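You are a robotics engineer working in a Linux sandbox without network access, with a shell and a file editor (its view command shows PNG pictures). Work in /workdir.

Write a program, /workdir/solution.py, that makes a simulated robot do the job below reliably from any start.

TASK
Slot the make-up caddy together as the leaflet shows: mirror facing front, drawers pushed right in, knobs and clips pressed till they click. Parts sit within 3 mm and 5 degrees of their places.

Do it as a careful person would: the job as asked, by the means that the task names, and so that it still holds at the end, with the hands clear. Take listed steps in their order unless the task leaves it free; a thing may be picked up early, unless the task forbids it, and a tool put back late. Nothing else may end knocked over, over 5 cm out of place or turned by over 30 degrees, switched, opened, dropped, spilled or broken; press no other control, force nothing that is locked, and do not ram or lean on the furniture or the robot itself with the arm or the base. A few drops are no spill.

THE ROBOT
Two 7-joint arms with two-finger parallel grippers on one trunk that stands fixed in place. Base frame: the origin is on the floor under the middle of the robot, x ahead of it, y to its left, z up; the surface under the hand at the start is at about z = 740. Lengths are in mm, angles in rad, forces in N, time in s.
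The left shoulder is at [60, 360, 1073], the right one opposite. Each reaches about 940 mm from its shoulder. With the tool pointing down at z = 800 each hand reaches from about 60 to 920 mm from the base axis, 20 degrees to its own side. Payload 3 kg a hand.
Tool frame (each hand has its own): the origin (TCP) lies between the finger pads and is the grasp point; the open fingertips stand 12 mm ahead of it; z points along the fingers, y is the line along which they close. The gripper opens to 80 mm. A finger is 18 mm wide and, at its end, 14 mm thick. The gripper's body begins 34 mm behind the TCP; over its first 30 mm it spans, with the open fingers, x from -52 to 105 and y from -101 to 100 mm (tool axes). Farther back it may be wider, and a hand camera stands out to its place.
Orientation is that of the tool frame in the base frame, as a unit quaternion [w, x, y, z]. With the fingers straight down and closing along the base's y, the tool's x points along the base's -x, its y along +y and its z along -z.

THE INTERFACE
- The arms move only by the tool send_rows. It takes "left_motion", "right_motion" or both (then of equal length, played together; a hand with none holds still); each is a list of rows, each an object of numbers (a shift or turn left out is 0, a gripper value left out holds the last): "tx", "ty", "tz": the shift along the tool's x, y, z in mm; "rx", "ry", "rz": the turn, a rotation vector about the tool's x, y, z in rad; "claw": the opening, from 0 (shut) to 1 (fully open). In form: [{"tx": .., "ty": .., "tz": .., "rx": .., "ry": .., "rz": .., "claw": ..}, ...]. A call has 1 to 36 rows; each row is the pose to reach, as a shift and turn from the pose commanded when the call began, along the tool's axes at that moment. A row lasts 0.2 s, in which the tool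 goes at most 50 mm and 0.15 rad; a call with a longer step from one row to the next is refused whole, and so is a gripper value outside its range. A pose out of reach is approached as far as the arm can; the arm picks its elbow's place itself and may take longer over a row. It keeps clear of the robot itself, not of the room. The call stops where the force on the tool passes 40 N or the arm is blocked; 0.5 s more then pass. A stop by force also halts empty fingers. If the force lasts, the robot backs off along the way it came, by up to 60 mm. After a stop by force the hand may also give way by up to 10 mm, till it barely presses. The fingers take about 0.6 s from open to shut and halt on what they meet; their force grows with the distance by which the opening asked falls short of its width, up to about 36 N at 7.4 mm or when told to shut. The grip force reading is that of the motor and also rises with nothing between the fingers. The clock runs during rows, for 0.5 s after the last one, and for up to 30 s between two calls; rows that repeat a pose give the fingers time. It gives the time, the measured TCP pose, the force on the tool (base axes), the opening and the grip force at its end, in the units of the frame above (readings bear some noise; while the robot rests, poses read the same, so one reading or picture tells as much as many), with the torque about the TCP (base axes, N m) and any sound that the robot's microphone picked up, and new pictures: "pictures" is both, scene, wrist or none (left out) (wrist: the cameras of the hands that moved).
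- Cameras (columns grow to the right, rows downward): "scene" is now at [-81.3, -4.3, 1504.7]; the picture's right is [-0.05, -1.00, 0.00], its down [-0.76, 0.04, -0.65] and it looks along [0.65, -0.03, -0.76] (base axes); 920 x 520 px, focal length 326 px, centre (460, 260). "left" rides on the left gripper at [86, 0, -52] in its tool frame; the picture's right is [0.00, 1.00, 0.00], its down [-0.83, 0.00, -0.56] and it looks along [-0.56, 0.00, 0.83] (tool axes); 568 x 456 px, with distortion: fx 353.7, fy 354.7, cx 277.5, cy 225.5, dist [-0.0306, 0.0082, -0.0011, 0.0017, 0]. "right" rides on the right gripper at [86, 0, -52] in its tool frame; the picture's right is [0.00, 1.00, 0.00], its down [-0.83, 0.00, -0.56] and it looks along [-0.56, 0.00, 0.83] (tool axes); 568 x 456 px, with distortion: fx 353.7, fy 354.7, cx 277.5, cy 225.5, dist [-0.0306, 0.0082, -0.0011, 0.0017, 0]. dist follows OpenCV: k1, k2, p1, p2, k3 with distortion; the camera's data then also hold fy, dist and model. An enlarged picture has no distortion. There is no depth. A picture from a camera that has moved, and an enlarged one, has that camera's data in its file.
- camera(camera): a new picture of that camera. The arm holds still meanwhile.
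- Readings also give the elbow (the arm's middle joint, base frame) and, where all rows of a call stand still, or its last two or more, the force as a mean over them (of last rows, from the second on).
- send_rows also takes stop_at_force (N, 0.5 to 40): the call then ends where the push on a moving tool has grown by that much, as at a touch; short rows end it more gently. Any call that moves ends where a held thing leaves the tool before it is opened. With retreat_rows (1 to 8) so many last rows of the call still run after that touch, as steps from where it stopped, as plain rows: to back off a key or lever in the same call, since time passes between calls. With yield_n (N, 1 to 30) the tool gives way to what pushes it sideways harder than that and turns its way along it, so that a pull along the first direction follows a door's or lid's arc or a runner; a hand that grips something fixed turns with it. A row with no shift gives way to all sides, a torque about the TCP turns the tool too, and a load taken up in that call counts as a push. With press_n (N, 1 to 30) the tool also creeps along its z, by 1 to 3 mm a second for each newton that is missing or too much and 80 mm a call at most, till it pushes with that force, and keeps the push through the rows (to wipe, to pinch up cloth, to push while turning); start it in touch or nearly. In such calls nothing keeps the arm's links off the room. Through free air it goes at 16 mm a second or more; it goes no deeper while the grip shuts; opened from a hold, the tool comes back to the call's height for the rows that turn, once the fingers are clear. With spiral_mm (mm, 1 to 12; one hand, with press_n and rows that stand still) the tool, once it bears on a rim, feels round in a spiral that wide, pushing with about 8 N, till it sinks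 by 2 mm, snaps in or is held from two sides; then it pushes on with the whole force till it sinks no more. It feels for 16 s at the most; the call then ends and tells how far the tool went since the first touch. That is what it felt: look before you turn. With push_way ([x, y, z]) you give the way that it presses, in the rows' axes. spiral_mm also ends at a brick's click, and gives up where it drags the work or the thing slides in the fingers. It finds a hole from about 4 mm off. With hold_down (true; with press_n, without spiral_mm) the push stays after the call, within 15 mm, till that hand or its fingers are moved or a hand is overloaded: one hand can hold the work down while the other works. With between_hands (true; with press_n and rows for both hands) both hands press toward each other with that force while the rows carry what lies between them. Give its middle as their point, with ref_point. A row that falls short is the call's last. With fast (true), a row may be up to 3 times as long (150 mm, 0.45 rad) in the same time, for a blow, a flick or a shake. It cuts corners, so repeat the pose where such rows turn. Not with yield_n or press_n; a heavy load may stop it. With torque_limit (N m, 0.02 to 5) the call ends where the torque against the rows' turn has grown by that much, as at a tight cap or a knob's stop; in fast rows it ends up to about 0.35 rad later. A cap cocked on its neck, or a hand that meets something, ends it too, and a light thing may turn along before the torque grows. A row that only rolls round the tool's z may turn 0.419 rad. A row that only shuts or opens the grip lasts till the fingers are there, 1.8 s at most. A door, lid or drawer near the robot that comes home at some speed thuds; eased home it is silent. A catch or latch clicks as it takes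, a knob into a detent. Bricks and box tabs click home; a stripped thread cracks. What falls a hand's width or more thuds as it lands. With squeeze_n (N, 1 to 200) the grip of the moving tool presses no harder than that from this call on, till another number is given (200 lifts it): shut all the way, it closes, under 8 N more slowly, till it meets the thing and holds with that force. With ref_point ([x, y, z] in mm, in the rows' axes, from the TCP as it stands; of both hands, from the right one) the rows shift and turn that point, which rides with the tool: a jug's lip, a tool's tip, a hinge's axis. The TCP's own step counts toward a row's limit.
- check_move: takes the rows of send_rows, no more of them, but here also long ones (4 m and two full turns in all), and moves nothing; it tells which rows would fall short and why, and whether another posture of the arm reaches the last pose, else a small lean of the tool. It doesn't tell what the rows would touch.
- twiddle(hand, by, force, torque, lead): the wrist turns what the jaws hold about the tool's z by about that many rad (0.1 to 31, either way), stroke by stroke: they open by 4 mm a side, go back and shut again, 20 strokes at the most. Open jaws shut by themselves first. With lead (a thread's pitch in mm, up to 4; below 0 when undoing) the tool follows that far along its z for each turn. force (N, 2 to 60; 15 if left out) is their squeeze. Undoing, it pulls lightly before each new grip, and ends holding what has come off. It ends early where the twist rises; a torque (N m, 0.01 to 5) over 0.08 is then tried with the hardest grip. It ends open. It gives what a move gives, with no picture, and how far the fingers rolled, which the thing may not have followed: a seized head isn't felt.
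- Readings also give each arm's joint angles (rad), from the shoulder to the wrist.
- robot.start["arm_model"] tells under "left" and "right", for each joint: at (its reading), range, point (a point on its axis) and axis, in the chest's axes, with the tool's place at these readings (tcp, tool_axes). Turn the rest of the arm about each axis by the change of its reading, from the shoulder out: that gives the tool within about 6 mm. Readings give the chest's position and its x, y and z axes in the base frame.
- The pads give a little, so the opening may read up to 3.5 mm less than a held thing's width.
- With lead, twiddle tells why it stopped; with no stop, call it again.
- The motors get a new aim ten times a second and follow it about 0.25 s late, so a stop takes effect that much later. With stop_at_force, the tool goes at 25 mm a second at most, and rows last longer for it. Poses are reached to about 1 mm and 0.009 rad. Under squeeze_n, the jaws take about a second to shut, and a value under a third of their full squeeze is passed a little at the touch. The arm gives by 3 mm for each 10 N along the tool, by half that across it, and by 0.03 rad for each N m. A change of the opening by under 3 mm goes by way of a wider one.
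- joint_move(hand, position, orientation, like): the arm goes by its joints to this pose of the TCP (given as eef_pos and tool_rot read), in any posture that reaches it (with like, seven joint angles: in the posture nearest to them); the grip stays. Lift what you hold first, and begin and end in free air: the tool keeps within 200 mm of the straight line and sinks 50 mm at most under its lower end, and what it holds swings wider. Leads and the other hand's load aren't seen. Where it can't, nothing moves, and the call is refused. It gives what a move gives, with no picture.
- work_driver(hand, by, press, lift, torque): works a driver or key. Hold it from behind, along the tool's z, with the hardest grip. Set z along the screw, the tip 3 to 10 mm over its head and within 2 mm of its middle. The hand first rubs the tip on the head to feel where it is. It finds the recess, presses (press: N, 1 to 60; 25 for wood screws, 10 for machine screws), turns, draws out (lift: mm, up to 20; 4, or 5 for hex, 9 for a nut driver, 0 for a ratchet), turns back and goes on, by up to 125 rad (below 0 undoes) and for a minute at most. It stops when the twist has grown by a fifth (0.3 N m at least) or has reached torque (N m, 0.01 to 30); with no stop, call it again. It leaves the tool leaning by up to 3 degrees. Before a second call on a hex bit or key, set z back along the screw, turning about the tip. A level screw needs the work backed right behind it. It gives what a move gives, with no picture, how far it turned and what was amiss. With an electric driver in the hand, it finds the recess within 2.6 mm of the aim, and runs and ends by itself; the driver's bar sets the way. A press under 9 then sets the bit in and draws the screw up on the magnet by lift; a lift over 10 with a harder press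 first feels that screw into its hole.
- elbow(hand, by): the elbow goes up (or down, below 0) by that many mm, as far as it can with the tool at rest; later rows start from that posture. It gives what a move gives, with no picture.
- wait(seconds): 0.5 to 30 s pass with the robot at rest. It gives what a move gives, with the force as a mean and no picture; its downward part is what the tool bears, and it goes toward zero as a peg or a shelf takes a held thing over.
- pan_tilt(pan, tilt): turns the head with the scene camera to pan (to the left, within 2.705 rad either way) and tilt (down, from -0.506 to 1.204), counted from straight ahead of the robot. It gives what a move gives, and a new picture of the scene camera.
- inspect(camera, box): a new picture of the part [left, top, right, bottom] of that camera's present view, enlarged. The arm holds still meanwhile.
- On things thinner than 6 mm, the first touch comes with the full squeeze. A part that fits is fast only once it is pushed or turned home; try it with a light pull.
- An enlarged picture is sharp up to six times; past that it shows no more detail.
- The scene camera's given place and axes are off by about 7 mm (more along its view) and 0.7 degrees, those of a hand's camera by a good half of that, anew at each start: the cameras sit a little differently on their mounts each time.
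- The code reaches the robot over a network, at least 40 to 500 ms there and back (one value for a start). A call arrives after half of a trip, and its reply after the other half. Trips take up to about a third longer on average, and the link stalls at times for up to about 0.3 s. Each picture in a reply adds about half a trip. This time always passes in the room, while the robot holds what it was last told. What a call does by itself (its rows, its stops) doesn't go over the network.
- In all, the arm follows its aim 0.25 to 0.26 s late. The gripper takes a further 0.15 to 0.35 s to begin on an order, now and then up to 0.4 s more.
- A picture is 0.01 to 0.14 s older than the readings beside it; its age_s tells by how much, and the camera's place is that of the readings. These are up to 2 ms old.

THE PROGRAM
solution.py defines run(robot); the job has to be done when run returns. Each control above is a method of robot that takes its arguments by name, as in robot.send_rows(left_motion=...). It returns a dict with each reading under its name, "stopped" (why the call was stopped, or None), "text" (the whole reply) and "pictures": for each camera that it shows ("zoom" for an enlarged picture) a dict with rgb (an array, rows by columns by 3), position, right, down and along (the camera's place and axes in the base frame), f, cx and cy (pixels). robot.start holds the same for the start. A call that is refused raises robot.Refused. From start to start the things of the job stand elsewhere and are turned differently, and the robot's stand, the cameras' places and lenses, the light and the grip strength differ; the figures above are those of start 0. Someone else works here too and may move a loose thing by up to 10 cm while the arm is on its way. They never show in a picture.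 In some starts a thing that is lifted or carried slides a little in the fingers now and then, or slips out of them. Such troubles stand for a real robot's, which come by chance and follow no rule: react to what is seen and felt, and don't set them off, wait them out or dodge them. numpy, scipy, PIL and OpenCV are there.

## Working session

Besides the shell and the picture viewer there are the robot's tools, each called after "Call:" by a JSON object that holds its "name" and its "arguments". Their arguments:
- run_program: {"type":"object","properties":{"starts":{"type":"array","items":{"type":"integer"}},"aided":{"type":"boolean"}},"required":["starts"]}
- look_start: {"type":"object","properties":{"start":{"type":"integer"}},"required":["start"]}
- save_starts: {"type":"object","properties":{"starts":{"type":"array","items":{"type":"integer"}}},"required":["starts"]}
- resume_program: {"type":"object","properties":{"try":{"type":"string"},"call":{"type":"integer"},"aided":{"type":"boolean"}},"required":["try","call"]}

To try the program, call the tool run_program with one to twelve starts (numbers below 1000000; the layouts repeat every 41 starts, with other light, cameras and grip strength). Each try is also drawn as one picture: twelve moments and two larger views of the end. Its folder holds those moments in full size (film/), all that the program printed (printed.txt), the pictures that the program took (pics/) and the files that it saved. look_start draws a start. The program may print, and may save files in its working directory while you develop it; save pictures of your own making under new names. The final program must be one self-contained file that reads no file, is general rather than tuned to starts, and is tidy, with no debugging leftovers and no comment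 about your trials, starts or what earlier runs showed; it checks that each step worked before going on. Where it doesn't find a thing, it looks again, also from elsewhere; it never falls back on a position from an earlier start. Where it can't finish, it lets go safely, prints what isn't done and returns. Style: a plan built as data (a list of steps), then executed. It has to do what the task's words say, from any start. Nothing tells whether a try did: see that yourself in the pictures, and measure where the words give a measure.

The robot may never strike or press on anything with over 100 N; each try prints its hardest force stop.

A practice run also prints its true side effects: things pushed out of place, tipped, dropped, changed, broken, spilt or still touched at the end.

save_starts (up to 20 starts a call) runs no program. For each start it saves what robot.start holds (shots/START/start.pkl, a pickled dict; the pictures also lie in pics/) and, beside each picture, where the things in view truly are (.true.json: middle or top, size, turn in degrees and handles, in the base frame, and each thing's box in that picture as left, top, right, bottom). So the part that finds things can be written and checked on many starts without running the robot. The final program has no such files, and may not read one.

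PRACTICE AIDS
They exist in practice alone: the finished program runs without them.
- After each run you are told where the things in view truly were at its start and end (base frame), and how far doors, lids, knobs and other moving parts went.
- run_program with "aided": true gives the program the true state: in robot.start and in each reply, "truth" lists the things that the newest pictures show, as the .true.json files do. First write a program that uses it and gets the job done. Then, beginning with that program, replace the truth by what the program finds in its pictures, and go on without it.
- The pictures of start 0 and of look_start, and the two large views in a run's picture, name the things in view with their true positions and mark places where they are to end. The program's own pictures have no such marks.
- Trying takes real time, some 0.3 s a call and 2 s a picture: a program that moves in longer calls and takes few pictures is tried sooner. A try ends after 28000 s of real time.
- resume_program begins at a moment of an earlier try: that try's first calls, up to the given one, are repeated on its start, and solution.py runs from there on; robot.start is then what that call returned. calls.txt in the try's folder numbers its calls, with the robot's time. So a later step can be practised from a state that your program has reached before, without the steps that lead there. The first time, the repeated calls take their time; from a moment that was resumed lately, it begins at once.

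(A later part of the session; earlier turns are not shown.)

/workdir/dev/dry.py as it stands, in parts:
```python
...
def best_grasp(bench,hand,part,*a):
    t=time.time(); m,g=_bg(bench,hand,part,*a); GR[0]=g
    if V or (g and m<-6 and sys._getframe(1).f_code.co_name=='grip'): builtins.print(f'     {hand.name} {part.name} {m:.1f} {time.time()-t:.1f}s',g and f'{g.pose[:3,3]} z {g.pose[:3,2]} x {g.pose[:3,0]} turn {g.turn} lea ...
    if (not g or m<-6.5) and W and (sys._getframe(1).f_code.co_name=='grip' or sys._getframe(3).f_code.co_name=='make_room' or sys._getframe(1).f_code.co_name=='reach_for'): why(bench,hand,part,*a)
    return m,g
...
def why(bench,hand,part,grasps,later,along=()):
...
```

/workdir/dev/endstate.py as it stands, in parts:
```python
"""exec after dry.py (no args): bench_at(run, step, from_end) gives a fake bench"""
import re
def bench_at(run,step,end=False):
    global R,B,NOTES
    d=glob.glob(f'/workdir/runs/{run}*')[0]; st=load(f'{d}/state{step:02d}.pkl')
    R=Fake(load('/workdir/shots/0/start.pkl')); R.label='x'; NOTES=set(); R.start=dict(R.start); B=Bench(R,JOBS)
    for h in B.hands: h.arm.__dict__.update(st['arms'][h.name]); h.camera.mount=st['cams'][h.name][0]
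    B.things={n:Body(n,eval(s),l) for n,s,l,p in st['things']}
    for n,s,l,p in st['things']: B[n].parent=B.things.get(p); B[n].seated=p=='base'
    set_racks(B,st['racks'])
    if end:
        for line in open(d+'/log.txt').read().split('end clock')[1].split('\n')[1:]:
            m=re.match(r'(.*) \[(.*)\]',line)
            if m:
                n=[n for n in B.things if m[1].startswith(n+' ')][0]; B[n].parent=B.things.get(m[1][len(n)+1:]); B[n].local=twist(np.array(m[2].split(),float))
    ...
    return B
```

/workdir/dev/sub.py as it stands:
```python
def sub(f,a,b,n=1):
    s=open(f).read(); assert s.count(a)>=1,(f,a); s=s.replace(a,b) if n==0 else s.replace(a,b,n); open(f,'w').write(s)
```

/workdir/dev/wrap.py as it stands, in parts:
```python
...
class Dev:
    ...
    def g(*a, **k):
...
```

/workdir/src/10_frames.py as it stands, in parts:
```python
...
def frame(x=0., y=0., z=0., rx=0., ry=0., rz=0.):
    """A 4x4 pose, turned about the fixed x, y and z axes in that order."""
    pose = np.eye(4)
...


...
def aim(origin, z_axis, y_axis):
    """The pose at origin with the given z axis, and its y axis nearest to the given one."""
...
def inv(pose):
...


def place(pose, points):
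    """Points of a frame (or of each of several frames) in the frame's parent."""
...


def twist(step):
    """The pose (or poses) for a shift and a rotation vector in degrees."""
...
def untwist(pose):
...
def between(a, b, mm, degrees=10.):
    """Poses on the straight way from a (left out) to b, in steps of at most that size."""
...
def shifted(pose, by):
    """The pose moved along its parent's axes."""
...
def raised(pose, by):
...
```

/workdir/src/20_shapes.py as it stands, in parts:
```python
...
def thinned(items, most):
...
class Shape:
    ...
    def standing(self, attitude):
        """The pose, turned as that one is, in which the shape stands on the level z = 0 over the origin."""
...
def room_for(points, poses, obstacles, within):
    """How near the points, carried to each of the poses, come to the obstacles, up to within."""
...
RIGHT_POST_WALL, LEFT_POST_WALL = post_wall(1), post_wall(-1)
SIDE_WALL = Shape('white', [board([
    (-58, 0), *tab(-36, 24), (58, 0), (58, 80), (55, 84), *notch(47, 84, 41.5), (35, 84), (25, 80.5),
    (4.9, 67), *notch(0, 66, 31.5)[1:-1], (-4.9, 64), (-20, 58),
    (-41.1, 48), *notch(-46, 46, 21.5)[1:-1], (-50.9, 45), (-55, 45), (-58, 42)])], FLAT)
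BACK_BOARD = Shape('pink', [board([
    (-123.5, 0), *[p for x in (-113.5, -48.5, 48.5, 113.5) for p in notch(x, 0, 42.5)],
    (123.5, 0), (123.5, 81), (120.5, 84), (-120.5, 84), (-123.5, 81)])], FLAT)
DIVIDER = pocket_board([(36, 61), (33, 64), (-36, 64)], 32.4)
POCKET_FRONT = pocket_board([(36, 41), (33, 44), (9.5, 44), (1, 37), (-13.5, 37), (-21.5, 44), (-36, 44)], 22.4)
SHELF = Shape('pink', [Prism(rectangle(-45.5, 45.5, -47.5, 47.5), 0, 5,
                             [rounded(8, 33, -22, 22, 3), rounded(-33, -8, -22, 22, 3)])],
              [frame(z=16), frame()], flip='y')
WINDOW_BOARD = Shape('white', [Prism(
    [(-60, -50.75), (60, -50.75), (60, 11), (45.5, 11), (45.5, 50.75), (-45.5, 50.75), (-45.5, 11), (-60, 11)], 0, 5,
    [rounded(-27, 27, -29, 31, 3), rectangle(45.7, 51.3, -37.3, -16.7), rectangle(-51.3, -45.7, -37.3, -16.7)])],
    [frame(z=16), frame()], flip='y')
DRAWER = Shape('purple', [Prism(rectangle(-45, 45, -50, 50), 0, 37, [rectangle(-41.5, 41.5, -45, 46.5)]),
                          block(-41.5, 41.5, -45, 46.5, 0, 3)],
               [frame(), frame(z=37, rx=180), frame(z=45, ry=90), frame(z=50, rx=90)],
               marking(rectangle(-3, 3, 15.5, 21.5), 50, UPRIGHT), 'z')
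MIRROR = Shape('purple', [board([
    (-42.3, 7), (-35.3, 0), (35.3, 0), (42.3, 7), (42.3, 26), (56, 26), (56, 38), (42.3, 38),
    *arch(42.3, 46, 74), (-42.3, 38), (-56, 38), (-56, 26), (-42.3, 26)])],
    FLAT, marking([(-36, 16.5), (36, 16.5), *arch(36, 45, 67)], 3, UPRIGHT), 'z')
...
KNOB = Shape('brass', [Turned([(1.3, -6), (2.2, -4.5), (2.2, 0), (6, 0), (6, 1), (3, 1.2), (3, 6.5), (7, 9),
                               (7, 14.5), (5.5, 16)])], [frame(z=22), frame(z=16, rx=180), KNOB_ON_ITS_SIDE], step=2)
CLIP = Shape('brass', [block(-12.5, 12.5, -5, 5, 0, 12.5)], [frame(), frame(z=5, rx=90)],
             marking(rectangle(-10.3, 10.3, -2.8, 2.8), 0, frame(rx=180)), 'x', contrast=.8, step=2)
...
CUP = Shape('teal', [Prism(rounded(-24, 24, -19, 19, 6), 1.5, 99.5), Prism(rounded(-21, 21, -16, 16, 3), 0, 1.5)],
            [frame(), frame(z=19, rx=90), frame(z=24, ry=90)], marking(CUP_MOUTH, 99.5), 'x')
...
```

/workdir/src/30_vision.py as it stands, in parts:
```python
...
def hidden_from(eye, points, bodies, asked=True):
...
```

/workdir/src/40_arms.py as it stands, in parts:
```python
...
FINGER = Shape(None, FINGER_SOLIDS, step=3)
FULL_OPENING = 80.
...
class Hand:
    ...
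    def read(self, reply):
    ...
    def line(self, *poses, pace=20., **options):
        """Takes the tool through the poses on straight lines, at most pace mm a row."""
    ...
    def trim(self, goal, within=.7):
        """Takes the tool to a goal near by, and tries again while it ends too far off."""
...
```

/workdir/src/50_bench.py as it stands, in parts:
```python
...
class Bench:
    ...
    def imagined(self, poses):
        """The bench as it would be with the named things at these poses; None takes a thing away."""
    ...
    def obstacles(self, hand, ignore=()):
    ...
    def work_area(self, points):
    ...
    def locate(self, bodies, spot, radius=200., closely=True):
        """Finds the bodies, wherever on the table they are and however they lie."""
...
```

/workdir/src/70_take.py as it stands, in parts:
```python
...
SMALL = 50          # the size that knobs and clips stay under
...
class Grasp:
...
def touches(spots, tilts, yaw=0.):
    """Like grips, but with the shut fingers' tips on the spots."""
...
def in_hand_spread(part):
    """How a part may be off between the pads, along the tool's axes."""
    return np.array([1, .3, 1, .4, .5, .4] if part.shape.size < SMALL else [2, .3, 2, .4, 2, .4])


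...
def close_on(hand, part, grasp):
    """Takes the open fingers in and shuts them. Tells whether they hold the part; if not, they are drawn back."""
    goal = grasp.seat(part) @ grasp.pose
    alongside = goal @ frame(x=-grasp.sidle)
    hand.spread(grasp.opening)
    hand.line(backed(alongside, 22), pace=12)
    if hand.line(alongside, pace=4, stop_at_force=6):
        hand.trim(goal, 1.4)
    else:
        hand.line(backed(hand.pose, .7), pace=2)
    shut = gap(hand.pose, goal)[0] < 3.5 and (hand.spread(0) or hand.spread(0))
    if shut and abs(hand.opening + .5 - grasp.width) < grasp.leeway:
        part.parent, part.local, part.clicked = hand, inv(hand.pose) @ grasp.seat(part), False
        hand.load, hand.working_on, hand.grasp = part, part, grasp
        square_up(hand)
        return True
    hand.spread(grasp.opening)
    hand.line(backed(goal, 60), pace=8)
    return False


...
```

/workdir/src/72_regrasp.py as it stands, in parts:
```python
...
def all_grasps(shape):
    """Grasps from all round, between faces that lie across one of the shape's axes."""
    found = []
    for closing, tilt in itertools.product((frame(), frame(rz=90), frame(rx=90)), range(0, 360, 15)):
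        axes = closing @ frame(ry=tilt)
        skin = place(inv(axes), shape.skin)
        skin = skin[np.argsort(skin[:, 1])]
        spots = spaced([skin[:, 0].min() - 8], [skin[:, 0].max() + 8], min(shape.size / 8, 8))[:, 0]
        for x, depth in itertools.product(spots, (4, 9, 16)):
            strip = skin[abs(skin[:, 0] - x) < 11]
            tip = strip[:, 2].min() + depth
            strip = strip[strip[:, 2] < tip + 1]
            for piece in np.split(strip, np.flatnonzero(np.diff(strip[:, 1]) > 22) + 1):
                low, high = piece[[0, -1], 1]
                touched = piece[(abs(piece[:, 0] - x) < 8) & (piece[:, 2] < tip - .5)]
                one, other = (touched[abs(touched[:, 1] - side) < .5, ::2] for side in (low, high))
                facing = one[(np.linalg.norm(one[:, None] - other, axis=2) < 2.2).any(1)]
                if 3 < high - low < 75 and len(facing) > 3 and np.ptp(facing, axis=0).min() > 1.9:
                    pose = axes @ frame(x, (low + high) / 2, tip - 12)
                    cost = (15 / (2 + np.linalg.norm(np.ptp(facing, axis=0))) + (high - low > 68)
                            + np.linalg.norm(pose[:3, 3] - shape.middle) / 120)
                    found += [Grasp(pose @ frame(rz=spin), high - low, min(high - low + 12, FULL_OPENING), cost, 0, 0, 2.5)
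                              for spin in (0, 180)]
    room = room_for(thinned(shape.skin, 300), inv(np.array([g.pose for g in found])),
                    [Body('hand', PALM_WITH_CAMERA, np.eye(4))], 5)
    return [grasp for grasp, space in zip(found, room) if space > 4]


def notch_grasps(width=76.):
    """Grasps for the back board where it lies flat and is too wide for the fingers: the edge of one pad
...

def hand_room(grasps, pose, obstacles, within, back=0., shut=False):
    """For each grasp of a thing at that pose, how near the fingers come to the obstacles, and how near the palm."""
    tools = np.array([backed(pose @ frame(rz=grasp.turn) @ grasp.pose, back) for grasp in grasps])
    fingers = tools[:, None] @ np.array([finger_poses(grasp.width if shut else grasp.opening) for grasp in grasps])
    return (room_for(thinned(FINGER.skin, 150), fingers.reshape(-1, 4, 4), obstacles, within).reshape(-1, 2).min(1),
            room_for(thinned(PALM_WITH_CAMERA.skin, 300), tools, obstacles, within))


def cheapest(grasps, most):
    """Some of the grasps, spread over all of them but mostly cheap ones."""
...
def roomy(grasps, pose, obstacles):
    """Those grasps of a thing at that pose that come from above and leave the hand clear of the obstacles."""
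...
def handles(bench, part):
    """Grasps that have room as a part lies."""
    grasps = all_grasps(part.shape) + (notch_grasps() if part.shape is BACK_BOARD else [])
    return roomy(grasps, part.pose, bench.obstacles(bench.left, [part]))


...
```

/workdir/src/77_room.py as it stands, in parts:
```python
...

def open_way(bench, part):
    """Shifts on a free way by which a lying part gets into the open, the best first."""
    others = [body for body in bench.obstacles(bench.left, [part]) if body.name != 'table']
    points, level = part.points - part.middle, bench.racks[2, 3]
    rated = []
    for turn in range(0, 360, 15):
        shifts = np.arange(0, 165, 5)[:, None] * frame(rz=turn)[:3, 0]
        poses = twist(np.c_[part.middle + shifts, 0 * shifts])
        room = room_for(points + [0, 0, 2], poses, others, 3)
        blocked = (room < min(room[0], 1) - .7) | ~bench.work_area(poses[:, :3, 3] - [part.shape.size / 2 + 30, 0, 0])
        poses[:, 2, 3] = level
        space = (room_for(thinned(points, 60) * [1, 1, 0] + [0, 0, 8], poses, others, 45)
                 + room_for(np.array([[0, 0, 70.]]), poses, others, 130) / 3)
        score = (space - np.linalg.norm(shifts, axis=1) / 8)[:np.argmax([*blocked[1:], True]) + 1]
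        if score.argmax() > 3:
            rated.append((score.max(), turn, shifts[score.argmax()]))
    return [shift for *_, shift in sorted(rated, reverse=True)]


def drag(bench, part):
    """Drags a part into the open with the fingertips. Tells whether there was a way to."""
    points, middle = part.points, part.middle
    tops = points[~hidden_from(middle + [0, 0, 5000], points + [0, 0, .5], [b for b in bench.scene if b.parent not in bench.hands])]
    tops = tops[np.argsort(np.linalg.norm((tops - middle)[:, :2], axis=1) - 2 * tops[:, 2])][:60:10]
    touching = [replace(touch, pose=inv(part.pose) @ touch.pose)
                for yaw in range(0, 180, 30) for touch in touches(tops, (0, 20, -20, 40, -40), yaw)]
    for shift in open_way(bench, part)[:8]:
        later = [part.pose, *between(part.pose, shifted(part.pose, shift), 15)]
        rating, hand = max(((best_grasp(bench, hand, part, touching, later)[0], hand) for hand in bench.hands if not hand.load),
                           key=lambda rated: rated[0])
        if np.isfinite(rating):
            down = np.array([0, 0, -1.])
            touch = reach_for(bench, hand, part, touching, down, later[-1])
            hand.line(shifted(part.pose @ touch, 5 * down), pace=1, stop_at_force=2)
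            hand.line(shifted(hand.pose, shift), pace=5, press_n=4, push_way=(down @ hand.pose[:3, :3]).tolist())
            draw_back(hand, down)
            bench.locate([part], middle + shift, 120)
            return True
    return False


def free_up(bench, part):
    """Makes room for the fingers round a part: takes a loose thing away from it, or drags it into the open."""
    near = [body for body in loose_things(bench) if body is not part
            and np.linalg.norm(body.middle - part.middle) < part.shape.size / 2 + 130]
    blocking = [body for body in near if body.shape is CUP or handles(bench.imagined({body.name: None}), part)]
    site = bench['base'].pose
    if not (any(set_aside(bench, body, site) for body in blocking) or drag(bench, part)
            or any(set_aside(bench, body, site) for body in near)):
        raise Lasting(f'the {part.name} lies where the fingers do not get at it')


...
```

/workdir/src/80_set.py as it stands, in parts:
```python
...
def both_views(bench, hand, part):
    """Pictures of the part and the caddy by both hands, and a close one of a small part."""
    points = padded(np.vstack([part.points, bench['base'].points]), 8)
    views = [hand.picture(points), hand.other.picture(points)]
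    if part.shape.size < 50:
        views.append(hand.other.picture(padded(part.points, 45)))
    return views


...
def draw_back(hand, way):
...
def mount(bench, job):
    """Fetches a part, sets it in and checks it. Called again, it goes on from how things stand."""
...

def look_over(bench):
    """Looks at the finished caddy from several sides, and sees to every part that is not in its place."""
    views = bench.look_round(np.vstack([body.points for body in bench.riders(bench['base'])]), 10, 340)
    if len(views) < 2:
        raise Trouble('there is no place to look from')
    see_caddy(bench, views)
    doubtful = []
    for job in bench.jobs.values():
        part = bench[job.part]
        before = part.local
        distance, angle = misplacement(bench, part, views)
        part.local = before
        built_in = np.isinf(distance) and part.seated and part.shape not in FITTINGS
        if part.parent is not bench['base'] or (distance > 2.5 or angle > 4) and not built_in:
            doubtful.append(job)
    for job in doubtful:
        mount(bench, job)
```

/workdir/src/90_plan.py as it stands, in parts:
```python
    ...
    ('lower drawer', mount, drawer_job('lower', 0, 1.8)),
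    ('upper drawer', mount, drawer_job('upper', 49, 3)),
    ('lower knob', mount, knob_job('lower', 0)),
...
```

```bash
cd /workdir; cat > dev/t45.py <<'E'
exec(open('/workdir/dev/dry.py').read()); exec(open('/workdir/dev/endstate.py').read())
P=builtins.print
b=bench_at('034_start51',6,True); part=b['right side wall']; P('handles',len(handles(b,part)))
for name,shape in (('post',RIGHT_POST_WALL),('side',SIDE_WALL),('mirror',MIRROR),('div',DIVIDER),('front',POCKET_FRONT),('shelf',SHELF),('window',WINDOW_BOARD),('back',BACK_BOARD),('knob',KNOB),('clip',CLIP),('cup',CUP),('drawer',DRAWER)):
    for rest in shape.rests:
        pose=frame(450,0,b.racks[2,3])@shape.standing(rest); gs=roomy(all_grasps(shape),pose,b.surroundings[:1]); P(name,len(all_grasps(shape)),len(gs),[(w,sum(round(g.width)==w for g in gs),round(min(g.cost for g in gs if round(g.width)==w),1)) for w in sorted({round(g.width) for g in gs})])
E
python dev/t45.py > /tmp/o1; python - <<'E'
exec(open('dev/sub.py').read())
sub('src/72_regrasp.py','''                if 3 < high - low < 75 and len(facing) > 3 and np.ptp(facing, axis=0).min() > 1.9:
''','''                if 3 < high - low < 75 and len(facing) > 1 and max(np.ptp(side, axis=0).min() for side in (one, other)) > 1.9:
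''')
E
python dev/t45.py > /tmp/o2; paste -d'\n' /tmp/o1 /tmp/o2 | cut -c1-220
```

```text
handles 0
handles 0
post 2038 32 [(5, 18, np.float64(1.7)), (20, 14, np.float64(1.4))]
post 2198 48 [(5, 20, np.float64(1.7)), (20, 27, np.float64(1.4)), (25, 1, np.float64(2.4))]
post 2038 56 [(20, 51, np.float64(1.3)), (21, 1, np.float64(2.1)), (24, 3, np.float64(2.0)), (25, 1, np.float64(1.9))]
post 2198 75 [(20, 66, np.float64(1.3)), (21, 1, np.float64(2.1)), (22, 3, np.float64(2.5)), (24, 3, np.float64(2.0)), (25, 2, np.float64(1.9))]
side 1627 2 [(45, 2, np.float64(2.0))]
side 1776 2 [(45, 2, np.float64(2.0))]
side 1627 2 [(45, 2, np.float64(2.0))]
side 1776 3 [(45, 3, np.float64(2.0))]
mirror 1762 12 [(12, 4, np.float64(3.3)), (74, 8, np.float64(2.6))]
mirror 1902 26 [(12, 4, np.float64(3.3)), (74, 22, np.float64(2.6))]
mirror 1762 12 [(12, 4, np.float64(3.3)), (74, 8, np.float64(2.6))]
mirror 1902 26 [(12, 4, np.float64(3.3)), (74, 22, np.float64(2.6))]
div 2370 37 [(64, 4, np.float64(3.0)), (72, 33, np.float64(2.1))]
div 2907 116 [(64, 11, np.float64(2.9)), (72, 105, np.float64(2.1))]
div 2370 37 [(64, 4, np.float64(3.0)), (72, 33, np.float64(2.1))]
div 2907 116 [(64, 11, np.float64(2.9)), (72, 105, np.float64(2.1))]
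front 1937 31 [(44, 4, np.float64(3.0)), (52, 7, np.float64(2.5)), (72, 20, np.float64(2.2))]
front 2341 64 [(44, 11, np.float64(2.9)), (52, 16, np.float64(2.5)), (72, 37, np.float64(2.2))]
front 1937 31 [(44, 4, np.float64(3.0)), (52, 7, np.float64(2.5)), (72, 20, np.float64(2.2))]
front 2341 64 [(44, 11, np.float64(2.9)), (52, 16, np.float64(2.5)), (72, 37, np.float64(2.2))]
shelf 1988 32 [(12, 20, np.float64(1.4)), (16, 12, np.float64(1.2))]
shelf 2136 62 [(12, 28, np.float64(1.4)), (13, 8, np.float64(2.4)), (16, 18, np.float64(1.2)), (26, 8, np.float64(2.4))]
shelf 1988 32 [(12, 20, np.float64(1.4)), (16, 12, np.float64(1.2))]
shelf 2136 62 [(12, 28, np.float64(1.4)), (13, 8, np.float64(2.4)), (16, 18, np.float64(1.2)), (26, 8, np.float64(2.4))]
window 2678 55 [(20, 12, np.float64(1.4)), (22, 16, np.float64(1.4)), (33, 21, np.float64(1.5)), (62, 6, np.float64(2.8))]
window 2988 113 [(20, 28, np.float64(1.4)), (22, 18, np.float64(1.4)), (33, 57, np.float64(1.5)), (62, 10, np.float64(2.8))]
window 2678 55 [(20, 12, np.float64(1.4)), (22, 16, np.float64(1.4)), (33, 21, np.float64(1.5)), (62, 6, np.float64(2.8))]
window 2988 113 [(20, 28, np.float64(1.4)), (22, 18, np.float64(1.4)), (33, 57, np.float64(1.5)), (62, 10, np.float64(2.8))]
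back 2378 0 []
back 2501 0 []
back 2378 0 []
back 2501 0 []
knob 248 112 [(14, 112, np.float64(2.1))]
knob 248 112 [(14, 112, np.float64(2.1))]
knob 248 4 [(14, 4, np.float64(2.0))]
knob 248 4 [(14, 4, np.float64(2.0))]
knob 248 10 [(14, 10, np.float64(2.1))]
knob 248 10 [(14, 10, np.float64(2.1))]
clip 2968 286 [(10, 180, np.float64(0.7)), (25, 106, np.float64(0.9))]
clip 2968 286 [(10, 180, np.float64(0.7)), (25, 106, np.float64(0.9))]
clip 2968 254 [(13, 160, np.float64(0.8)), (25, 94, np.float64(0.9))]
clip 2968 254 [(13, 160, np.float64(0.8)), (25, 94, np.float64(0.9))]
cup 1580 516 [(38, 278, np.float64(1.0)), (48, 238, np.float64(0.9))]
cup 1708 578 [(38, 310, np.float64(1.0)), (48, 268, np.float64(0.9))]
cup 1580 262 [(48, 262, np.float64(0.9))]
cup 1708 279 [(48, 279, np.float64(0.9))]
cup 1580 295 [(38, 295, np.float64(0.9))]
cup 1708 311 [(38, 311, np.float64(0.9))]
drawer 2334 642 [(3, 26, np.float64(1.1)), (4, 470, np.float64(1.0)), (5, 146, np.float64(1.1))]
drawer 2663 805 [(3, 26, np.float64(1.1)), (4, 594, np.float64(1.0)), (5, 185, np.float64(1.1))]
drawer 2334 0 []
drawer 2663 0 []
drawer 2334 642 [(4, 31, np.float64(1.1)), (5, 31, np.float64(1.1)), (37, 580, np.float64(1.1))]
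drawer 2663 720 [(4, 46, np.float64(1.1)), (5, 46, np.float64(1.1)), (37, 628, np.float64(1.1))]
drawer 2334 662 [(4, 88, np.float64(1.0)), (37, 574, np.float64(1.1))]
drawer 2663 740 [(4, 120, np.float64(1.0)), (37, 620, np.float64(1.1))]
```

```bash
cd /workdir; python - <<'E'
exec(open('dev/sub.py').read())
sub('src/72_regrasp.py','''                if 3 < high - low < 75 and len(facing) > 1 and max(np.ptp(side, axis=0).min() for side in (one, other)) > 1.9:
''','''                if 3 < high - low < 75 and len(facing) > 3 and np.ptp(facing, axis=0).min() > 1.9:
''')
sub('src/72_regrasp.py','''def hand_room(''','''def corner_grasps(width=71.5):
    """Grasps for a side wall where it lies flat: one pad bears on its tab, the other on a corner of its top."""
    return [Grasp(aim((x, 10.5 * face, width / 2 - 7.5), (0, -face, 0), (0, 0, spin)), width, FULL_OPENING,
                  cost=3, turn=0, lean=0, leeway=3)
            for x, face, spin in itertools.product((-8, -11), (1, -1), (1, -1))]


def hand_room(''')
sub('src/72_regrasp.py','''    grasps = all_grasps(part.shape) + (notch_grasps() if part.shape is BACK_BOARD else [])
''','''    grasps = all_grasps(part.shape) + {BACK_BOARD: notch_grasps, SIDE_WALL: corner_grasps}.get(part.shape, list)()
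''')
sub('src/70_take.py','''        hand.trim(goal, 1.4)
    else:''','''        hand.trim(goal, 1.4)
        levels = part.points[:, 2]
        if not part.parent and np.ptp(levels) < 11 and 0 < place(goal, FINGER.skin)[:, 2].min() - levels.min() < 3:
            hand.line(raised(goal, -2.3), pace=1, stop_at_force=2)      # a flat part needs all the depth there is
    else:''')
s=open('src/77_room.py').read()
a=s.index('def open_way('); b=s.index('def free_up(')
s=s[:a]+'''def open_way(bench, part):
    """Shifts on a free way by which a lying part gets into the open, the best first. Chance has a small say,
    so that a shift which has not helped is not made over and over."""
    others = [body for body in bench.obstacles(bench.left, [part]) if body.name != 'table']
    points, level = part.points - part.middle, bench.racks[2, 3]
    rated, dice = [], np.random.default_rng(int(1000 * part.middle[0]))
    for turn in range(0, 360, 15):
        shifts = np.arange(0, 165, 5)[:, None] * frame(rz=turn)[:3, 0]
        poses = twist(np.c_[part.middle + shifts, 0 * shifts])
        room = room_for(points + [0, 0, 2], poses, others, 3)
        blocked = (room < min(room[0], 1) - .7) | ~bench.work_area(poses[:, :3, 3] - [part.shape.size / 2 + 30, 0, 0])
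        poses[:, 2, 3] = level
        space = (room_for(thinned(points, 60) * [1, 1, 0] + [0, 0, 8], poses, others, 45)
                 + room_for(np.array([[0, 0, 70.]]), poses, others, 130) / 3)
        score = (space - np.linalg.norm(shifts, axis=1) / 8)[:np.argmax([*blocked[1:], True]) + 1]
        if score.argmax() > 3:
            then = bench.imagined({part.name: shifted(part.pose, shifts[score.argmax()])})
            rating = score.max() + 30 * bool(handles(then, then[part.name])) + dice.uniform(0, 12)
            rated.append((rating, turn, shifts[score.argmax()]))
    return [shift for *_, shift in sorted(rated, reverse=True)]


def in_frame_of(part, touching):
    return [replace(touch, pose=inv(part.pose) @ touch.pose) for touch in touching]


def from_above(bench, part, _):
    """How the fingertips can bear on the top of a lying part."""
    points, middle = part.points, part.middle
    screens = [body for body in bench.scene if body.parent not in bench.hands]
    tops = points[~hidden_from(middle + [0, 0, 5000], points + [0, 0, .5], screens)]
    tops = tops[np.argsort(np.linalg.norm((tops - middle)[:, :2], axis=1) - 2 * tops[:, 2])][:60:10]
    return in_frame_of(part, [touch for yaw in range(0, 180, 30) for touch in touches(tops, (0, 20, -20, 40, -40), yaw)])


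def from_behind(_, part, shift):
    """How the fingertips can come down just behind a lying part, to shove it that way."""
    turn = np.degrees(np.arctan2(shift[1], shift[0]))
    way = frame(*part.middle[:2], part.points[:, 2].min(), rz=turn)
    rear = place(inv(way), part.points)[:, 0].min()
    touching = [touch for yaw, half in ((0, 9), (90, 14.5)) for touch in touches(
        place(way, [(rear - half - 4, aside, 6) for aside in (0, 4, -4, 8, -8)]), (0, 20, -20, 40, -40), turn + yaw)]
    return roomy(in_frame_of(part, touching), part.pose, [part])


def drag(bench, part):
    """Drags or shoves a part into the open with the fingertips. Tells whether there was a way to."""
    down, middle = np.array([0, 0, -1.]), part.middle
    means = (from_behind, from_above) if part.shape.size < SMALL else (from_above, from_behind)
    for how, shift in itertools.product(means, open_way(bench, part)[:8]):
        touching, later = how(bench, part, shift), [part.pose, *between(part.pose, shifted(part.pose, shift), 15)]
        rating, hand = max(((best_grasp(bench, hand, part, touching, later)[0], hand) for hand in bench.hands if not hand.load),
                           key=lambda rated: rated[0])
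        if np.isfinite(rating):
            touch = best_grasp(bench, hand, part, touching, later)[1]
            hand.line(shifted(part.pose @ reach_for(bench, hand, part, [touch], down, later[-1]), 9 * down),
                      pace=1, stop_at_force=2)
            if how is from_above:
                hand.line(shifted(hand.pose, shift), pace=5, press_n=4, push_way=(down @ hand.pose[:3, :3]).tolist())
            else:
                hand.line(raised(hand.pose, 2), shifted(raised(hand.pose, 2), shift), pace=4, stop_at_force=4)
            draw_back(hand, down)
            bench.locate([part], middle + shift, 120)
            return True
    return False


'''+s[b:]
open('src/77_room.py','w').write(s)
sub('src/90_plan.py','''    ('upper drawer', mount''','''    ('shelf, once more', check_again, 'shelf'),
    ('upper drawer', mount''')
sub('src/80_set.py','''def look_over(bench):''','''def check_again(bench, name):
    """Sees to a part that a later one may have dragged along."""
    mount(bench, bench.jobs[name])


def look_over(bench):''')
sub('src/80_set.py','part.shape.size < 50','part.shape.size < SMALL')
E
cat > dev/t46.py <<'E'
exec(open('/workdir/dev/dry.py').read()); exec(open('/workdir/dev/endstate.py').read())
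P=builtins.print
b=bench_at('034_start51',6,True); part=b['right side wall']; P('handles',len(handles(b,part)),untwist(part.pose))
t=time.time(); W_=open_way(b,part); P(time.time()-t,[(s.round(),len(handles(b.imagined({part.name:shifted(part.pose,s)}),b.imagined({part.name:shifted(part.pose,s)})[part.name]))) for s in W_])
_rf=reach_for
def reach_for(bench,hand,part,touching,way,later):
    r=_rf(bench,hand,part,touching,way,later); T=part.pose@r; P('reach',hand.name,T[:3,3],'z',T[:3,2],'y',T[:3,1],'shift',(later-part.pose)[:3,3]); return r
t=time.time(); P(drag(b,part),time.time()-t)
for pose in (twist([495.62,-72.31,756.14,127.29,127.26,0]),):
  b=bench_at('034_start55',19); k=b['upper knob']; k.local=pose; P(untwist(b['base'].pose))
  t=time.time(); P(drag(b,k),time.time()-t)
  for x in (0,40,-40,90):
    for y in (-72,-80):
      b=bench_at('034_start55',19); k=b['upper knob']; k.local=b['base'].pose@frame(x,y,4,rx=180); t=time.time(); P(x,y,len(handles(b,k)),drag(b,k),time.time()-t)
E
python dev/t46.py
```

```text
handles 4 [688.4  -18.8  743.39 -82.86 -41.67  41.69]
0.19167566299438477 []
False 0.20309996604919434
[486.46   7.13 751.97   0.13  -0.01   0.04]
reach right [500.92 -80.2  775.19] z [-0.32  0.56 -0.77] y [ 0.87  0.5  -0.  ] shift [ -32.35 -120.74    0.  ]
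True 29.093925714492798
0 -72 0 False 97.03130078315735
reach right [485.86 -82.37 774.84] z [ 0.    0.64 -0.77] y [ 1. -0. -0.] shift [ -31.06 -115.91    0.  ]
0 -80 1 True 29.592453479766846
reach right [526.51 -71.92 774.88] z [ 0.    0.64 -0.77] y [ 1. -0. -0.] shift [ -33.65 -125.57    0.  ]
40 -72 0 True 32.22342848777771
reach right [530.69 -78.8  774.86] z [-0.32  0.56 -0.77] y [ 0.87  0.5  -0.  ] shift [  -0. -115.    0.]
40 -80 1 True 30.268215656280518
reach right [446.51 -71.97 774.86] z [ 0.    0.64 -0.77] y [ 1. -0. -0.] shift [ -31.06 -115.91    0.  ]
-40 -72 0 True 31.243789672851562
reach right [446.51 -79.97 774.84] z [ 0.    0.64 -0.77] y [ 1. -0. -0.] shift [  67.5  -116.91    0.  ]
-40 -80 1 True 34.53510093688965
reach right [580.69 -70.76 774.89] z [-0.32  0.56 -0.77] y [ 0.87  0.5  -0.  ] shift [  -0. -115.    0.]
90 -72 0 True 29.570747137069702
reach right [551.02 -89.16 758.86] z [ 0.    0.64 -0.77] y [ 1. -0. -0.] shift [100.   0.  -0.]
90 -80 1 True 23.29700255393982
```

```bash
cd /workdir; diff -r src_bak_0715 src | grep -c '^[<>]'; python - <<'E'
exec(open('dev/sub.py').read())
s=open('src/77_room.py').read()
a=s.index('def in_frame_of('); b=s.index('def free_up(')
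s=s[:a]+'''def from_above(bench, part, _):
    """How the fingertips can bear on the top of a lying part."""
    points, middle = part.points, part.middle
    screens = [body for body in bench.scene if body.parent not in bench.hands]
    tops = points[~hidden_from(middle + [0, 0, 5000], points + [0, 0, .5], screens)]
    tops = tops[np.argsort(np.linalg.norm((tops - middle)[:, :2], axis=1) - 2 * tops[:, 2])][:60:10]
    touching = [touch for yaw in range(0, 180, 30) for touch in touches(tops, (0, 20, -20, 40, -40), yaw)]
    return roomy(touching, np.eye(4), bench.obstacles(bench.left, [part]))


def from_behind(bench, part, shift):
    """How the fingertips can come down just behind a lying part, to shove it that way."""
    turn = np.degrees(np.arctan2(shift[1], shift[0]))
    way = frame(*part.middle[:2], part.points[:, 2].min(), rz=turn)
    rear = place(inv(way), part.points)[:, 0].min()
    touching = [touch for yaw, half in ((0, 9), (90, 14.5)) for touch in touches(
        place(way, [(rear - half - 4, aside, 7) for aside in (0, 4, -4, 8, -8)]), (0, 20, -20, 40, -40), turn + yaw)]
    return roomy(touching, np.eye(4), bench.obstacles(bench.left))


def drag(bench, part):
    """Drags or shoves a part into the open with the fingertips. Tells whether there was a way to."""
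    down, middle = np.array([0, 0, -1.]), part.middle
    means = (from_behind, from_above) if part.shape.size < SMALL else (from_above, from_behind)
    for how, shift in itertools.product(means, open_way(bench, part)):
        touching = [replace(touch, pose=inv(part.pose) @ touch.pose) for touch in cheapest(how(bench, part, shift), 80)]
        later = [part.pose, *between(part.pose, shifted(part.pose, shift), 15)]
        (_, touch), hand = max(((best_grasp(bench, hand, part, touching, later), hand) for hand in bench.hands if not hand.load),
                               key=lambda rated: rated[0][0])
        if touch:
            start = part.pose @ reach_for(bench, hand, part, [touch], down, later[-1])
            hand.line(shifted(start, 10 * down), pace=1, stop_at_force=2)
            if how is from_above:
                hand.line(shifted(hand.pose, shift), pace=5, press_n=4, push_way=(down @ hand.pose[:3, :3]).tolist())
            else:
                hand.line(raised(hand.pose, 2), shifted(raised(hand.pose, 2), shift), pace=4, stop_at_force=4)
            draw_back(hand, down)
            bench.locate([part], middle + shift, 120)
            return True
    return False


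'''+s[b:]
open('src/77_room.py','w').write(s)
E
python dev/t46.py
```

```text
102
handles 4 [688.4  -18.8  743.39 -82.86 -41.67  41.69]
0.21855640411376953 []
False 0.20517706871032715
[486.46   7.13 751.97   0.13  -0.01   0.04]
reach right [470.12 -88.67 760.19] z [ 0.    0.64 -0.77] y [ 1. -0. -0.] shift [160.   0.  -0.]
True 2.7220520973205566
0 -72 0 False 3.3066835403442383
reach right [512.02 -89.22 759.83] z [ 0.    0.64 -0.77] y [ 1. -0.  0.] shift [-160.    0.    0.]
0 -80 1 True 2.141233444213867
reach right [526.51 -71.92 774.88] z [ 0.    0.64 -0.77] y [ 1. -0. -0.] shift [ -33.65 -125.57    0.  ]
40 -72 0 True 2.1947238445281982
reach right [501.02 -89.19 759.84] z [ 0.    0.64 -0.77] y [ 1. -0. -0.] shift [150.  -0.   0.]
40 -80 1 True 2.52607798576355
reach right [446.51 -71.97 774.86] z [ 0.    0.64 -0.77] y [ 1. -0. -0.] shift [ -31.06 -115.91    0.  ]
-40 -72 0 True 2.588500738143921
reach right [472.02 -89.25 759.83] z [ 0.    0.64 -0.77] y [ 1. -0.  0.] shift [-160.    0.    0.]
-40 -80 1 True 1.8397612571716309
reach right [605.15 -74.06 759.87] z [-0.17  0.62 -0.77] y [0.97 0.26 0.  ] shift [-154.55  -41.41    0.  ]
90 -72 0 True 2.3329215049743652
reach right [551.02 -89.16 759.86] z [ 0.    0.64 -0.77] y [ 1. -0. -0.] shift [100.   0.  -0.]
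90 -80 1 True 2.0723202228546143
```

```bash
cd /workdir; cat > dev/t47.py <<'E'
exec(open('/workdir/dev/dry.py').read()); exec(open('/workdir/dev/endstate.py').read())
P=builtins.print
b=bench_at('034_start55',19); k=b['upper knob']; k.local=b['base'].pose@frame(40,-72,4,rx=180)
for s in open_way(b,k):
    T=from_behind(b,k,s); T2=[replace(t,pose=inv(k.pose)@t.pose) for t in T]
    later=[k.pose,*between(k.pose,shifted(k.pose,s),15)]
    P(s.round(),len(T),[round(best_grasp(b,h,k,T2,later)[0],1) for h in b.hands])
    if T: why(b,b.right,k,T2,later)
E
python dev/t47.py; grep -n "DEV DROP\|== step 1[89]\|== step 20\|> drag\|GAVE" runs/034_start55*/log.txt runs/034_start44*/log.txt | cut -c1-150 | head -50
```

```text
[ -34. -126.    0.] 0 [-inf, -inf]
[  -0. -125.    0.] 0 [-inf, -inf]
[  31. -116.    0.] 0 [-inf, -inf]
[-113. -113.    0.] 0 [-inf, -inf]
[ -73. -126.    0.] 0 [-inf, -inf]
[  63. -108.    0.] 0 [-inf, -inf]
[ 95. -95.   0.] 0 [-inf, -inf]
[121. -70.   0.] 0 [-inf, -inf]
[-126.  -73.    0.] 0 [-inf, -inf]
[135. -36.   0.] 0 [-inf, -inf]
[150.   0.   0.] 4 [-inf, -inf]
      why upper knob
        [-25.51  12.33  -0.98] z [ 0.   -0.64  0.77] x [ 0.   -0.77 -0.64] t0 l0 aw 0.8@2 window board@2:-1.2 right post wall@4:-1.0 upper drawer@5:2.2
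        [-25.51  16.33  -0.99] z [ 0.   -0.64  0.77] x [ 0.   -0.77 -0.64] t0 l0 aw 0.8@2 window board@2:-1.2 right post wall@4:1.1
        [-25.5    8.33  -0.97] z [ 0.   -0.64  0.77] x [ 0.   -0.77 -0.64] t0 l0 aw 0.8@2 window board@5:-1.5 right post wall@4:-1.0 upper drawer@5:2.2
        [-25.51  12.41  -3.24] z [ 0.   -0.34  0.94] x [ 0.   -0.94 -0.34] t0 l0 aw 2.4@3 right post wall@4:-2.2 window board@4:-2.1 upper drawer@4:-0.8
[-155.  -41.    0.] 1 [-inf, -inf]
      why upper knob
        [28.64  9.27 -0.96] z [-0.17 -0.62  0.77] x [-0.2  -0.74 -0.64] t0 l0 aw 0.9@14 window board@5:-1.2 right post wall@2:-0.6 base@2:1.6
runs/034_start55/log.txt:793:DEV DROP lower drawer from [ 491. -280.  911.]
runs/034_start55/log.txt:1085:== step 18 lower knob calls 879 clock 1577 real 1653
runs/034_start55/log.txt:1105:DEV DROP lower knob from [493. -98. 896.]
runs/034_start55/log.txt:1131:== step 18 lower knob calls 917 clock 1647 real 1713
runs/034_start55/log.txt:1185:== step 19 upper knob calls 964 clock 1730 real 1804
runs/034_start55/log.txt:1223:== step 19 upper knob calls 994 clock 1803 real 1875
runs/034_start55/log.txt:1238:  > drag upper knob
runs/034_start55/log.txt:1280:  > drag upper knob
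runs/034_start55/log.txt:1320:  > drag upper knob
runs/034_start55/log.txt:1360:  > drag upper knob
runs/034_start55/log.txt:1400:  > drag upper knob
runs/034_start55/log.txt:1440:  > drag upper knob
runs/034_start55/log.txt:1481:  > drag upper knob
runs/034_start55/log.txt:1523:  > drag upper knob
runs/034_start55/log.txt:1564:  > drag upper knob
runs/034_start55/log.txt:1604:  > drag upper knob
runs/034_start55/log.txt:1642:== step 19 upper knob calls 1229 clock 2493 real 2533
runs/034_start55/log.txt:1657:  > drag upper knob
runs/034_start55/log.txt:1701:  > drag upper knob
runs/034_start55/log.txt:1743:  > drag upper knob
runs/034_start55/log.txt:1785:  > drag upper knob
runs/034_start55/log.txt:1829:  > drag upper knob
runs/034_start55/log.txt:1871:  > drag upper knob
runs/034_start55/log.txt:1913:  > drag upper knob
runs/034_start55/log.txt:1955:  > drag upper knob
runs/034_start55/log.txt:1997:  > drag upper knob
runs/034_start55/log.txt:2041:  > drag upper knob
runs/034_start55/log.txt:2080:== step 19 upper knob calls 1483 clock 3229 real 3160
runs/034_start55/log.txt:2095:  > drag upper knob
runs/034_start55/log.txt:2137:  > drag upper knob
runs/034_start55/log.txt:2179:  > drag upper knob
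runs/034_start55/log.txt:2221:  > drag upper knob
runs/034_start55/log.txt:2261:  > drag upper knob
runs/034_start55/log.txt:2303:  > drag upper knob
runs/034_start55/log.txt:2343:  > drag upper knob
runs/034_start55/log.txt:2385:  > drag upper knob
runs/034_start55/log.txt:2425:  > drag upper knob
runs/034_start55/log.txt:2466:  > drag upper knob
runs/034_start55/log.txt:2501:== step 19 upper knob calls 1720 clock 3915 real 3727
runs/034_start55/log.txt:2516:  > drag upper knob
runs/034_start55/log.txt:2556:  > drag upper knob
runs/034_start55/log.txt:2596:  > drag upper knob
runs/034_start55/log.txt:2636:  > drag upper knob
runs/034_start55/log.txt:2678:  > drag upper knob
runs/034_start55/log.txt:2719:  > drag upper knob
runs/034_start55/log.txt:2761:  > drag upper knob
runs/034_start55/log.txt:2803:  > drag upper knob
runs/034_start55/log.txt:2844:  > drag upper knob
runs/034_start55/log.txt:2886:  > drag upper knob
runs/034_start55/log.txt:2924:== step 19 upper knob calls 1959 clock 4653 real 4429
```

```bash
cd /workdir; python - <<'E'
exec(open('dev/sub.py').read())
sub('src/77_room.py','''    touching = [touch for yaw, half in ((0, 9), (90, 14.5)) for touch in touches(
        place(way, [(rear - half - 4, aside, 7) for aside in (0, 4, -4, 8, -8)]), (0, 20, -20, 40, -40), turn + yaw)]
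''','''    touching = [replace(touch, cost=touch.cost + abs(aside) / 2)
                for (yaw, half), aside in itertools.product(((0, 9), (90, 14.5)), (0, 4, -4, 8, -8))
                for touch in touches([place(way, (rear - half - 4, aside, 9))], (0, 20, -20, 40, -40, 55, -55), turn + yaw)]
''')
sub('src/77_room.py','shifted(start, 10 * down)','shifted(start, 12 * down)')
E
python dev/t46.py; sed -n 1185,1280p runs/034_start55*/log.txt | cut -c1-150 | grep -v "^#.*n1 "; ls runs | grep 034
```

```text
handles 4 [688.4  -18.8  743.39 -82.86 -41.67  41.69]
0.18577146530151367 []
False 0.19850540161132812
[486.46   7.13 751.97   0.13  -0.01   0.04]
reach right [470.12 -84.67 762.19] z [ 0.    0.64 -0.77] y [ 1. -0. -0.] shift [160.   0.  -0.]
True 2.763040781021118
0 -72 0 False 3.6239771842956543
reach right [512.02 -85.22 761.83] z [ 0.    0.64 -0.77] y [ 1. -0.  0.] shift [-160.    0.    0.]
0 -80 1 True 2.694514513015747
reach right [526.51 -71.92 774.88] z [ 0.    0.64 -0.77] y [ 1. -0. -0.] shift [ -33.65 -125.57    0.  ]
40 -72 0 True 2.535762310028076
reach right [555.16 -82.09 761.84] z [-0.17  0.62 -0.77] y [0.97 0.26 0.  ] shift [-135.23  -36.23    0.  ]
40 -80 1 True 1.9733188152313232
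reach right [446.51 -71.97 774.86] z [ 0.    0.64 -0.77] y [ 1. -0. -0.] shift [ -31.06 -115.91    0.  ]
-40 -72 0 True 2.257431745529175
reach right [472.02 -85.25 761.83] z [ 0.    0.64 -0.77] y [ 1. -0.  0.] shift [-160.    0.    0.]
-40 -80 1 True 2.0015625953674316
reach right [605.15 -74.06 761.87] z [-0.17  0.62 -0.77] y [0.97 0.26 0.  ] shift [-154.55  -41.41    0.  ]
90 -72 0 True 2.6474480628967285
reach right [551.02 -85.16 761.86] z [ 0.    0.64 -0.77] y [ 1. -0. -0.] shift [100.   0.  -0.]
90 -80 1 True 1.7352745532989502
== step 19 upper knob calls 964 clock 1730 real 1804
  > make_room upper knob
  grasp 0.5s -inf right upper knob None
  > set_aside upper knob upper knob
  grasp 0.2s -inf right upper knob None
  grasp 2.3s -2.4 right upper knob [-0.    0.   -0.29] z [ 0.25 -0.07  0.97] x [-0.93  0.26  0.26] turn 0 lean 0
#967 1750.9 r send_ n6 [ 69.6  -0.4 -49.7]   -> [ 486.2 -124.7  900.9] F [ 0.  -0.2 -0.1] T [ 0.   -0.01  0.  ] w 79.8  
#970 1757.5 r send_ n5 [19.7  0.  73.4]   -> [ 503.8 -118.8  823.9] F [ 0.7 -0.6  0.4] T [-0.04  0.   -0.03] w 79.8  
  f186 0.1s | upper knob [ 6.35 11.91  0.12 -0.01  0.    0.08] sup 0.39 n 108
  f187 1.3s seek upper knob views 1 r 200 q 0.87 [ 494.63  -72.07  756.14  144.2  -107.47   -0.02]
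#980 1772.0 r send_ n3 [ -6.2  -0.3 -22.9]   -> [ 567.5 -109.4  899.9] F [-0.2  0.   0.1] T [0. 0. 0.] w 80.2  
#982 1775.7 r send_ n3 [ 6.6 -0.  22.8]   -> [ 455.7 -144.1  876.9] F [ 0.6 -0.4  0.5] T [-0.04  0.01  0.03] w 80.2  
#984 1777.2 r send_ n3 [ -7.5   0.9 -22.5]   -> [ 456.6 -144.5  900. ] F [-0.2 -0.3  0.3] T [ 0.02 -0.02  0.02] w 80.2  
  f188 4.6s seek upper knob views 3 r 27 q 0.81 [495.62 -72.31 756.14 127.29 127.26  -0.  ]
  grasp 12.3s -inf right upper knob None
TROUBLE there is no room to grip the upper knob
  > regroup
#987 1790.7 r send_ n8 [  0.2  -0.4 -30.1]  {'stop_at_force': 8} -> [497.8 -59.2 930.7] F [-0.5 -0.3 -0.1] T [-0.01 -0.02 -0.03] w 80.2  
#988 1794.7 r send_ n16 [  93.5    1.8 -269.4]   -> [ 496.4  -58.8 1215. ] F [-0.2 -0.1  0.9] T [-0.01 -0.02  0.  ] w 80.2  
#991 1799.3 r send_ n5 [ 0.  0. 75.]   -> [ 340.3 -389.5 1140. ] F [ 0.4 -0.1 -0.6] T [ 0.03 -0.01 -0.04] w 80.2  
  f189 0.2s track base [-0.77 -0.19  0.28 -0.09 -0.   -0.1 ] sup 0.85
  < regroup
== step 19 upper knob calls 994 clock 1803 real 1875
  > make_room upper knob
  grasp 0.4s -inf right upper knob None
  > set_aside upper knob upper knob
  < set_aside 27s False
  grasp 0.7s -inf right upper knob None
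  grasp 0.6s -inf right upper knob None
  grasp 0.5s -inf right upper knob None
  < make_room 29s None
  > pick_up upper knob
  grasp 0.0s -inf left upper knob None
  grasp 0.0s -inf right upper knob None
  grasp 0.0s -inf left upper knob None
  < pick_up 0s False
  > free_up upper knob
  > drag upper knob
  grasp 3.8s -inf left upper knob None
  grasp 1.6s -0.9 right upper knob [ -8.54   4.18 -15.96] z [ 0.56 -0.32  0.77] x [ 0.66 -0.38 -0.64] turn 0 lean 0
  grasp 1.3s -0.9 right upper knob [ -8.54   4.18 -15.96] z [ 0.56 -0.32  0.77] x [ 0.66 -0.38 -0.64] turn 0 lean 0
#1000 1835.0 r send_ n5 [ 0.  0. 40.]   -> [499.6 -80.9 787. ] F [ 0.  -0.2  0.4] T [-0.01  0.02  0.03] w 0.3  
#1001 1839.6 r send_ n19 [-10.9   0.   13. ]  {'stop_at_force': 2} -> [500.  -80.  770.7] F [-0.7  0.5  1.2] T [ 0.01 -0.04 -0.01] w 0.3 STOP stopped 
#1002 1845.2 r send_ n25 [-89.  -31.1 -74.3]  {'press_n': 4, 'push_way': [-0.6406987879859116, -0.0014280136330365178, 0.7677910027152233]} -> [ 531.4
#1003 1846.6 r send_ n4 [ 6.4  0.  -7.7]   -> [ 531.2 -195.2  763. ] F [-1.2 -0.3 -0.4] T [ 0.01 -0.01  0.  ] w 0.3  
#1004 1848.1 r send_ n5 [  0.   0. -60.]   -> [ 549.7 -228.2  810. ] F [-0.4 -0.1 -0.1] T [ 0.    0.06 -0.01] w 0.3  
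  f190 1.2s seek upper knob views 1 r 120 q 0.84 [ 494.47  -71.86  756.14  -70.31 -165.59    0.06]
#1012 1861.5 r send_ n3 [ -6.8  -0.4 -22.7]   -> [ 567.8 -111.1  899.4] F [ 0.2 -0.3  0.1] T [ 0.02 -0.01  0.01] w 79.8  
#1014 1865.4 r send_ n3 [ 6.6 -0.  22.8]   -> [ 456.3 -144.9  876.4] F [ 0.2 -0.5  0.4] T [-0.01 -0.03 -0.03] w 79.8  
#1016 1866.8 r send_ n3 [ -7.   -0.2 -22.6]   -> [ 456.9 -144.1  900.3] F [ 0.2 -0.4 -0.2] T [ 0.   -0.01  0.02] w 79.8  
  f191 4.6s seek upper knob views 3 r 27 q 0.81 [495.3  -72.16 756.14 162.13  78.19  -0.01]
  < drag 49s True
  < free_up 49s None
  > make_room upper knob
  grasp 0.5s -inf right upper knob None
  > set_aside upper knob upper knob
  < set_aside 17s False
  grasp 0.5s -inf right upper knob None
  grasp 0.5s -inf right upper knob None
  grasp 0.5s -inf right upper knob None
  < make_room 19s None
  > pick_up upper knob
  grasp 0.0s -inf left upper knob None
  grasp 0.0s -inf right upper knob None
  grasp 0.0s -inf left upper knob None
  < pick_up 0s False
  > free_up upper knob
  > drag upper knob
034_start42
034_start44
034_start46
034_start48
034_start49
034_start51
034_start53
034_start55
```

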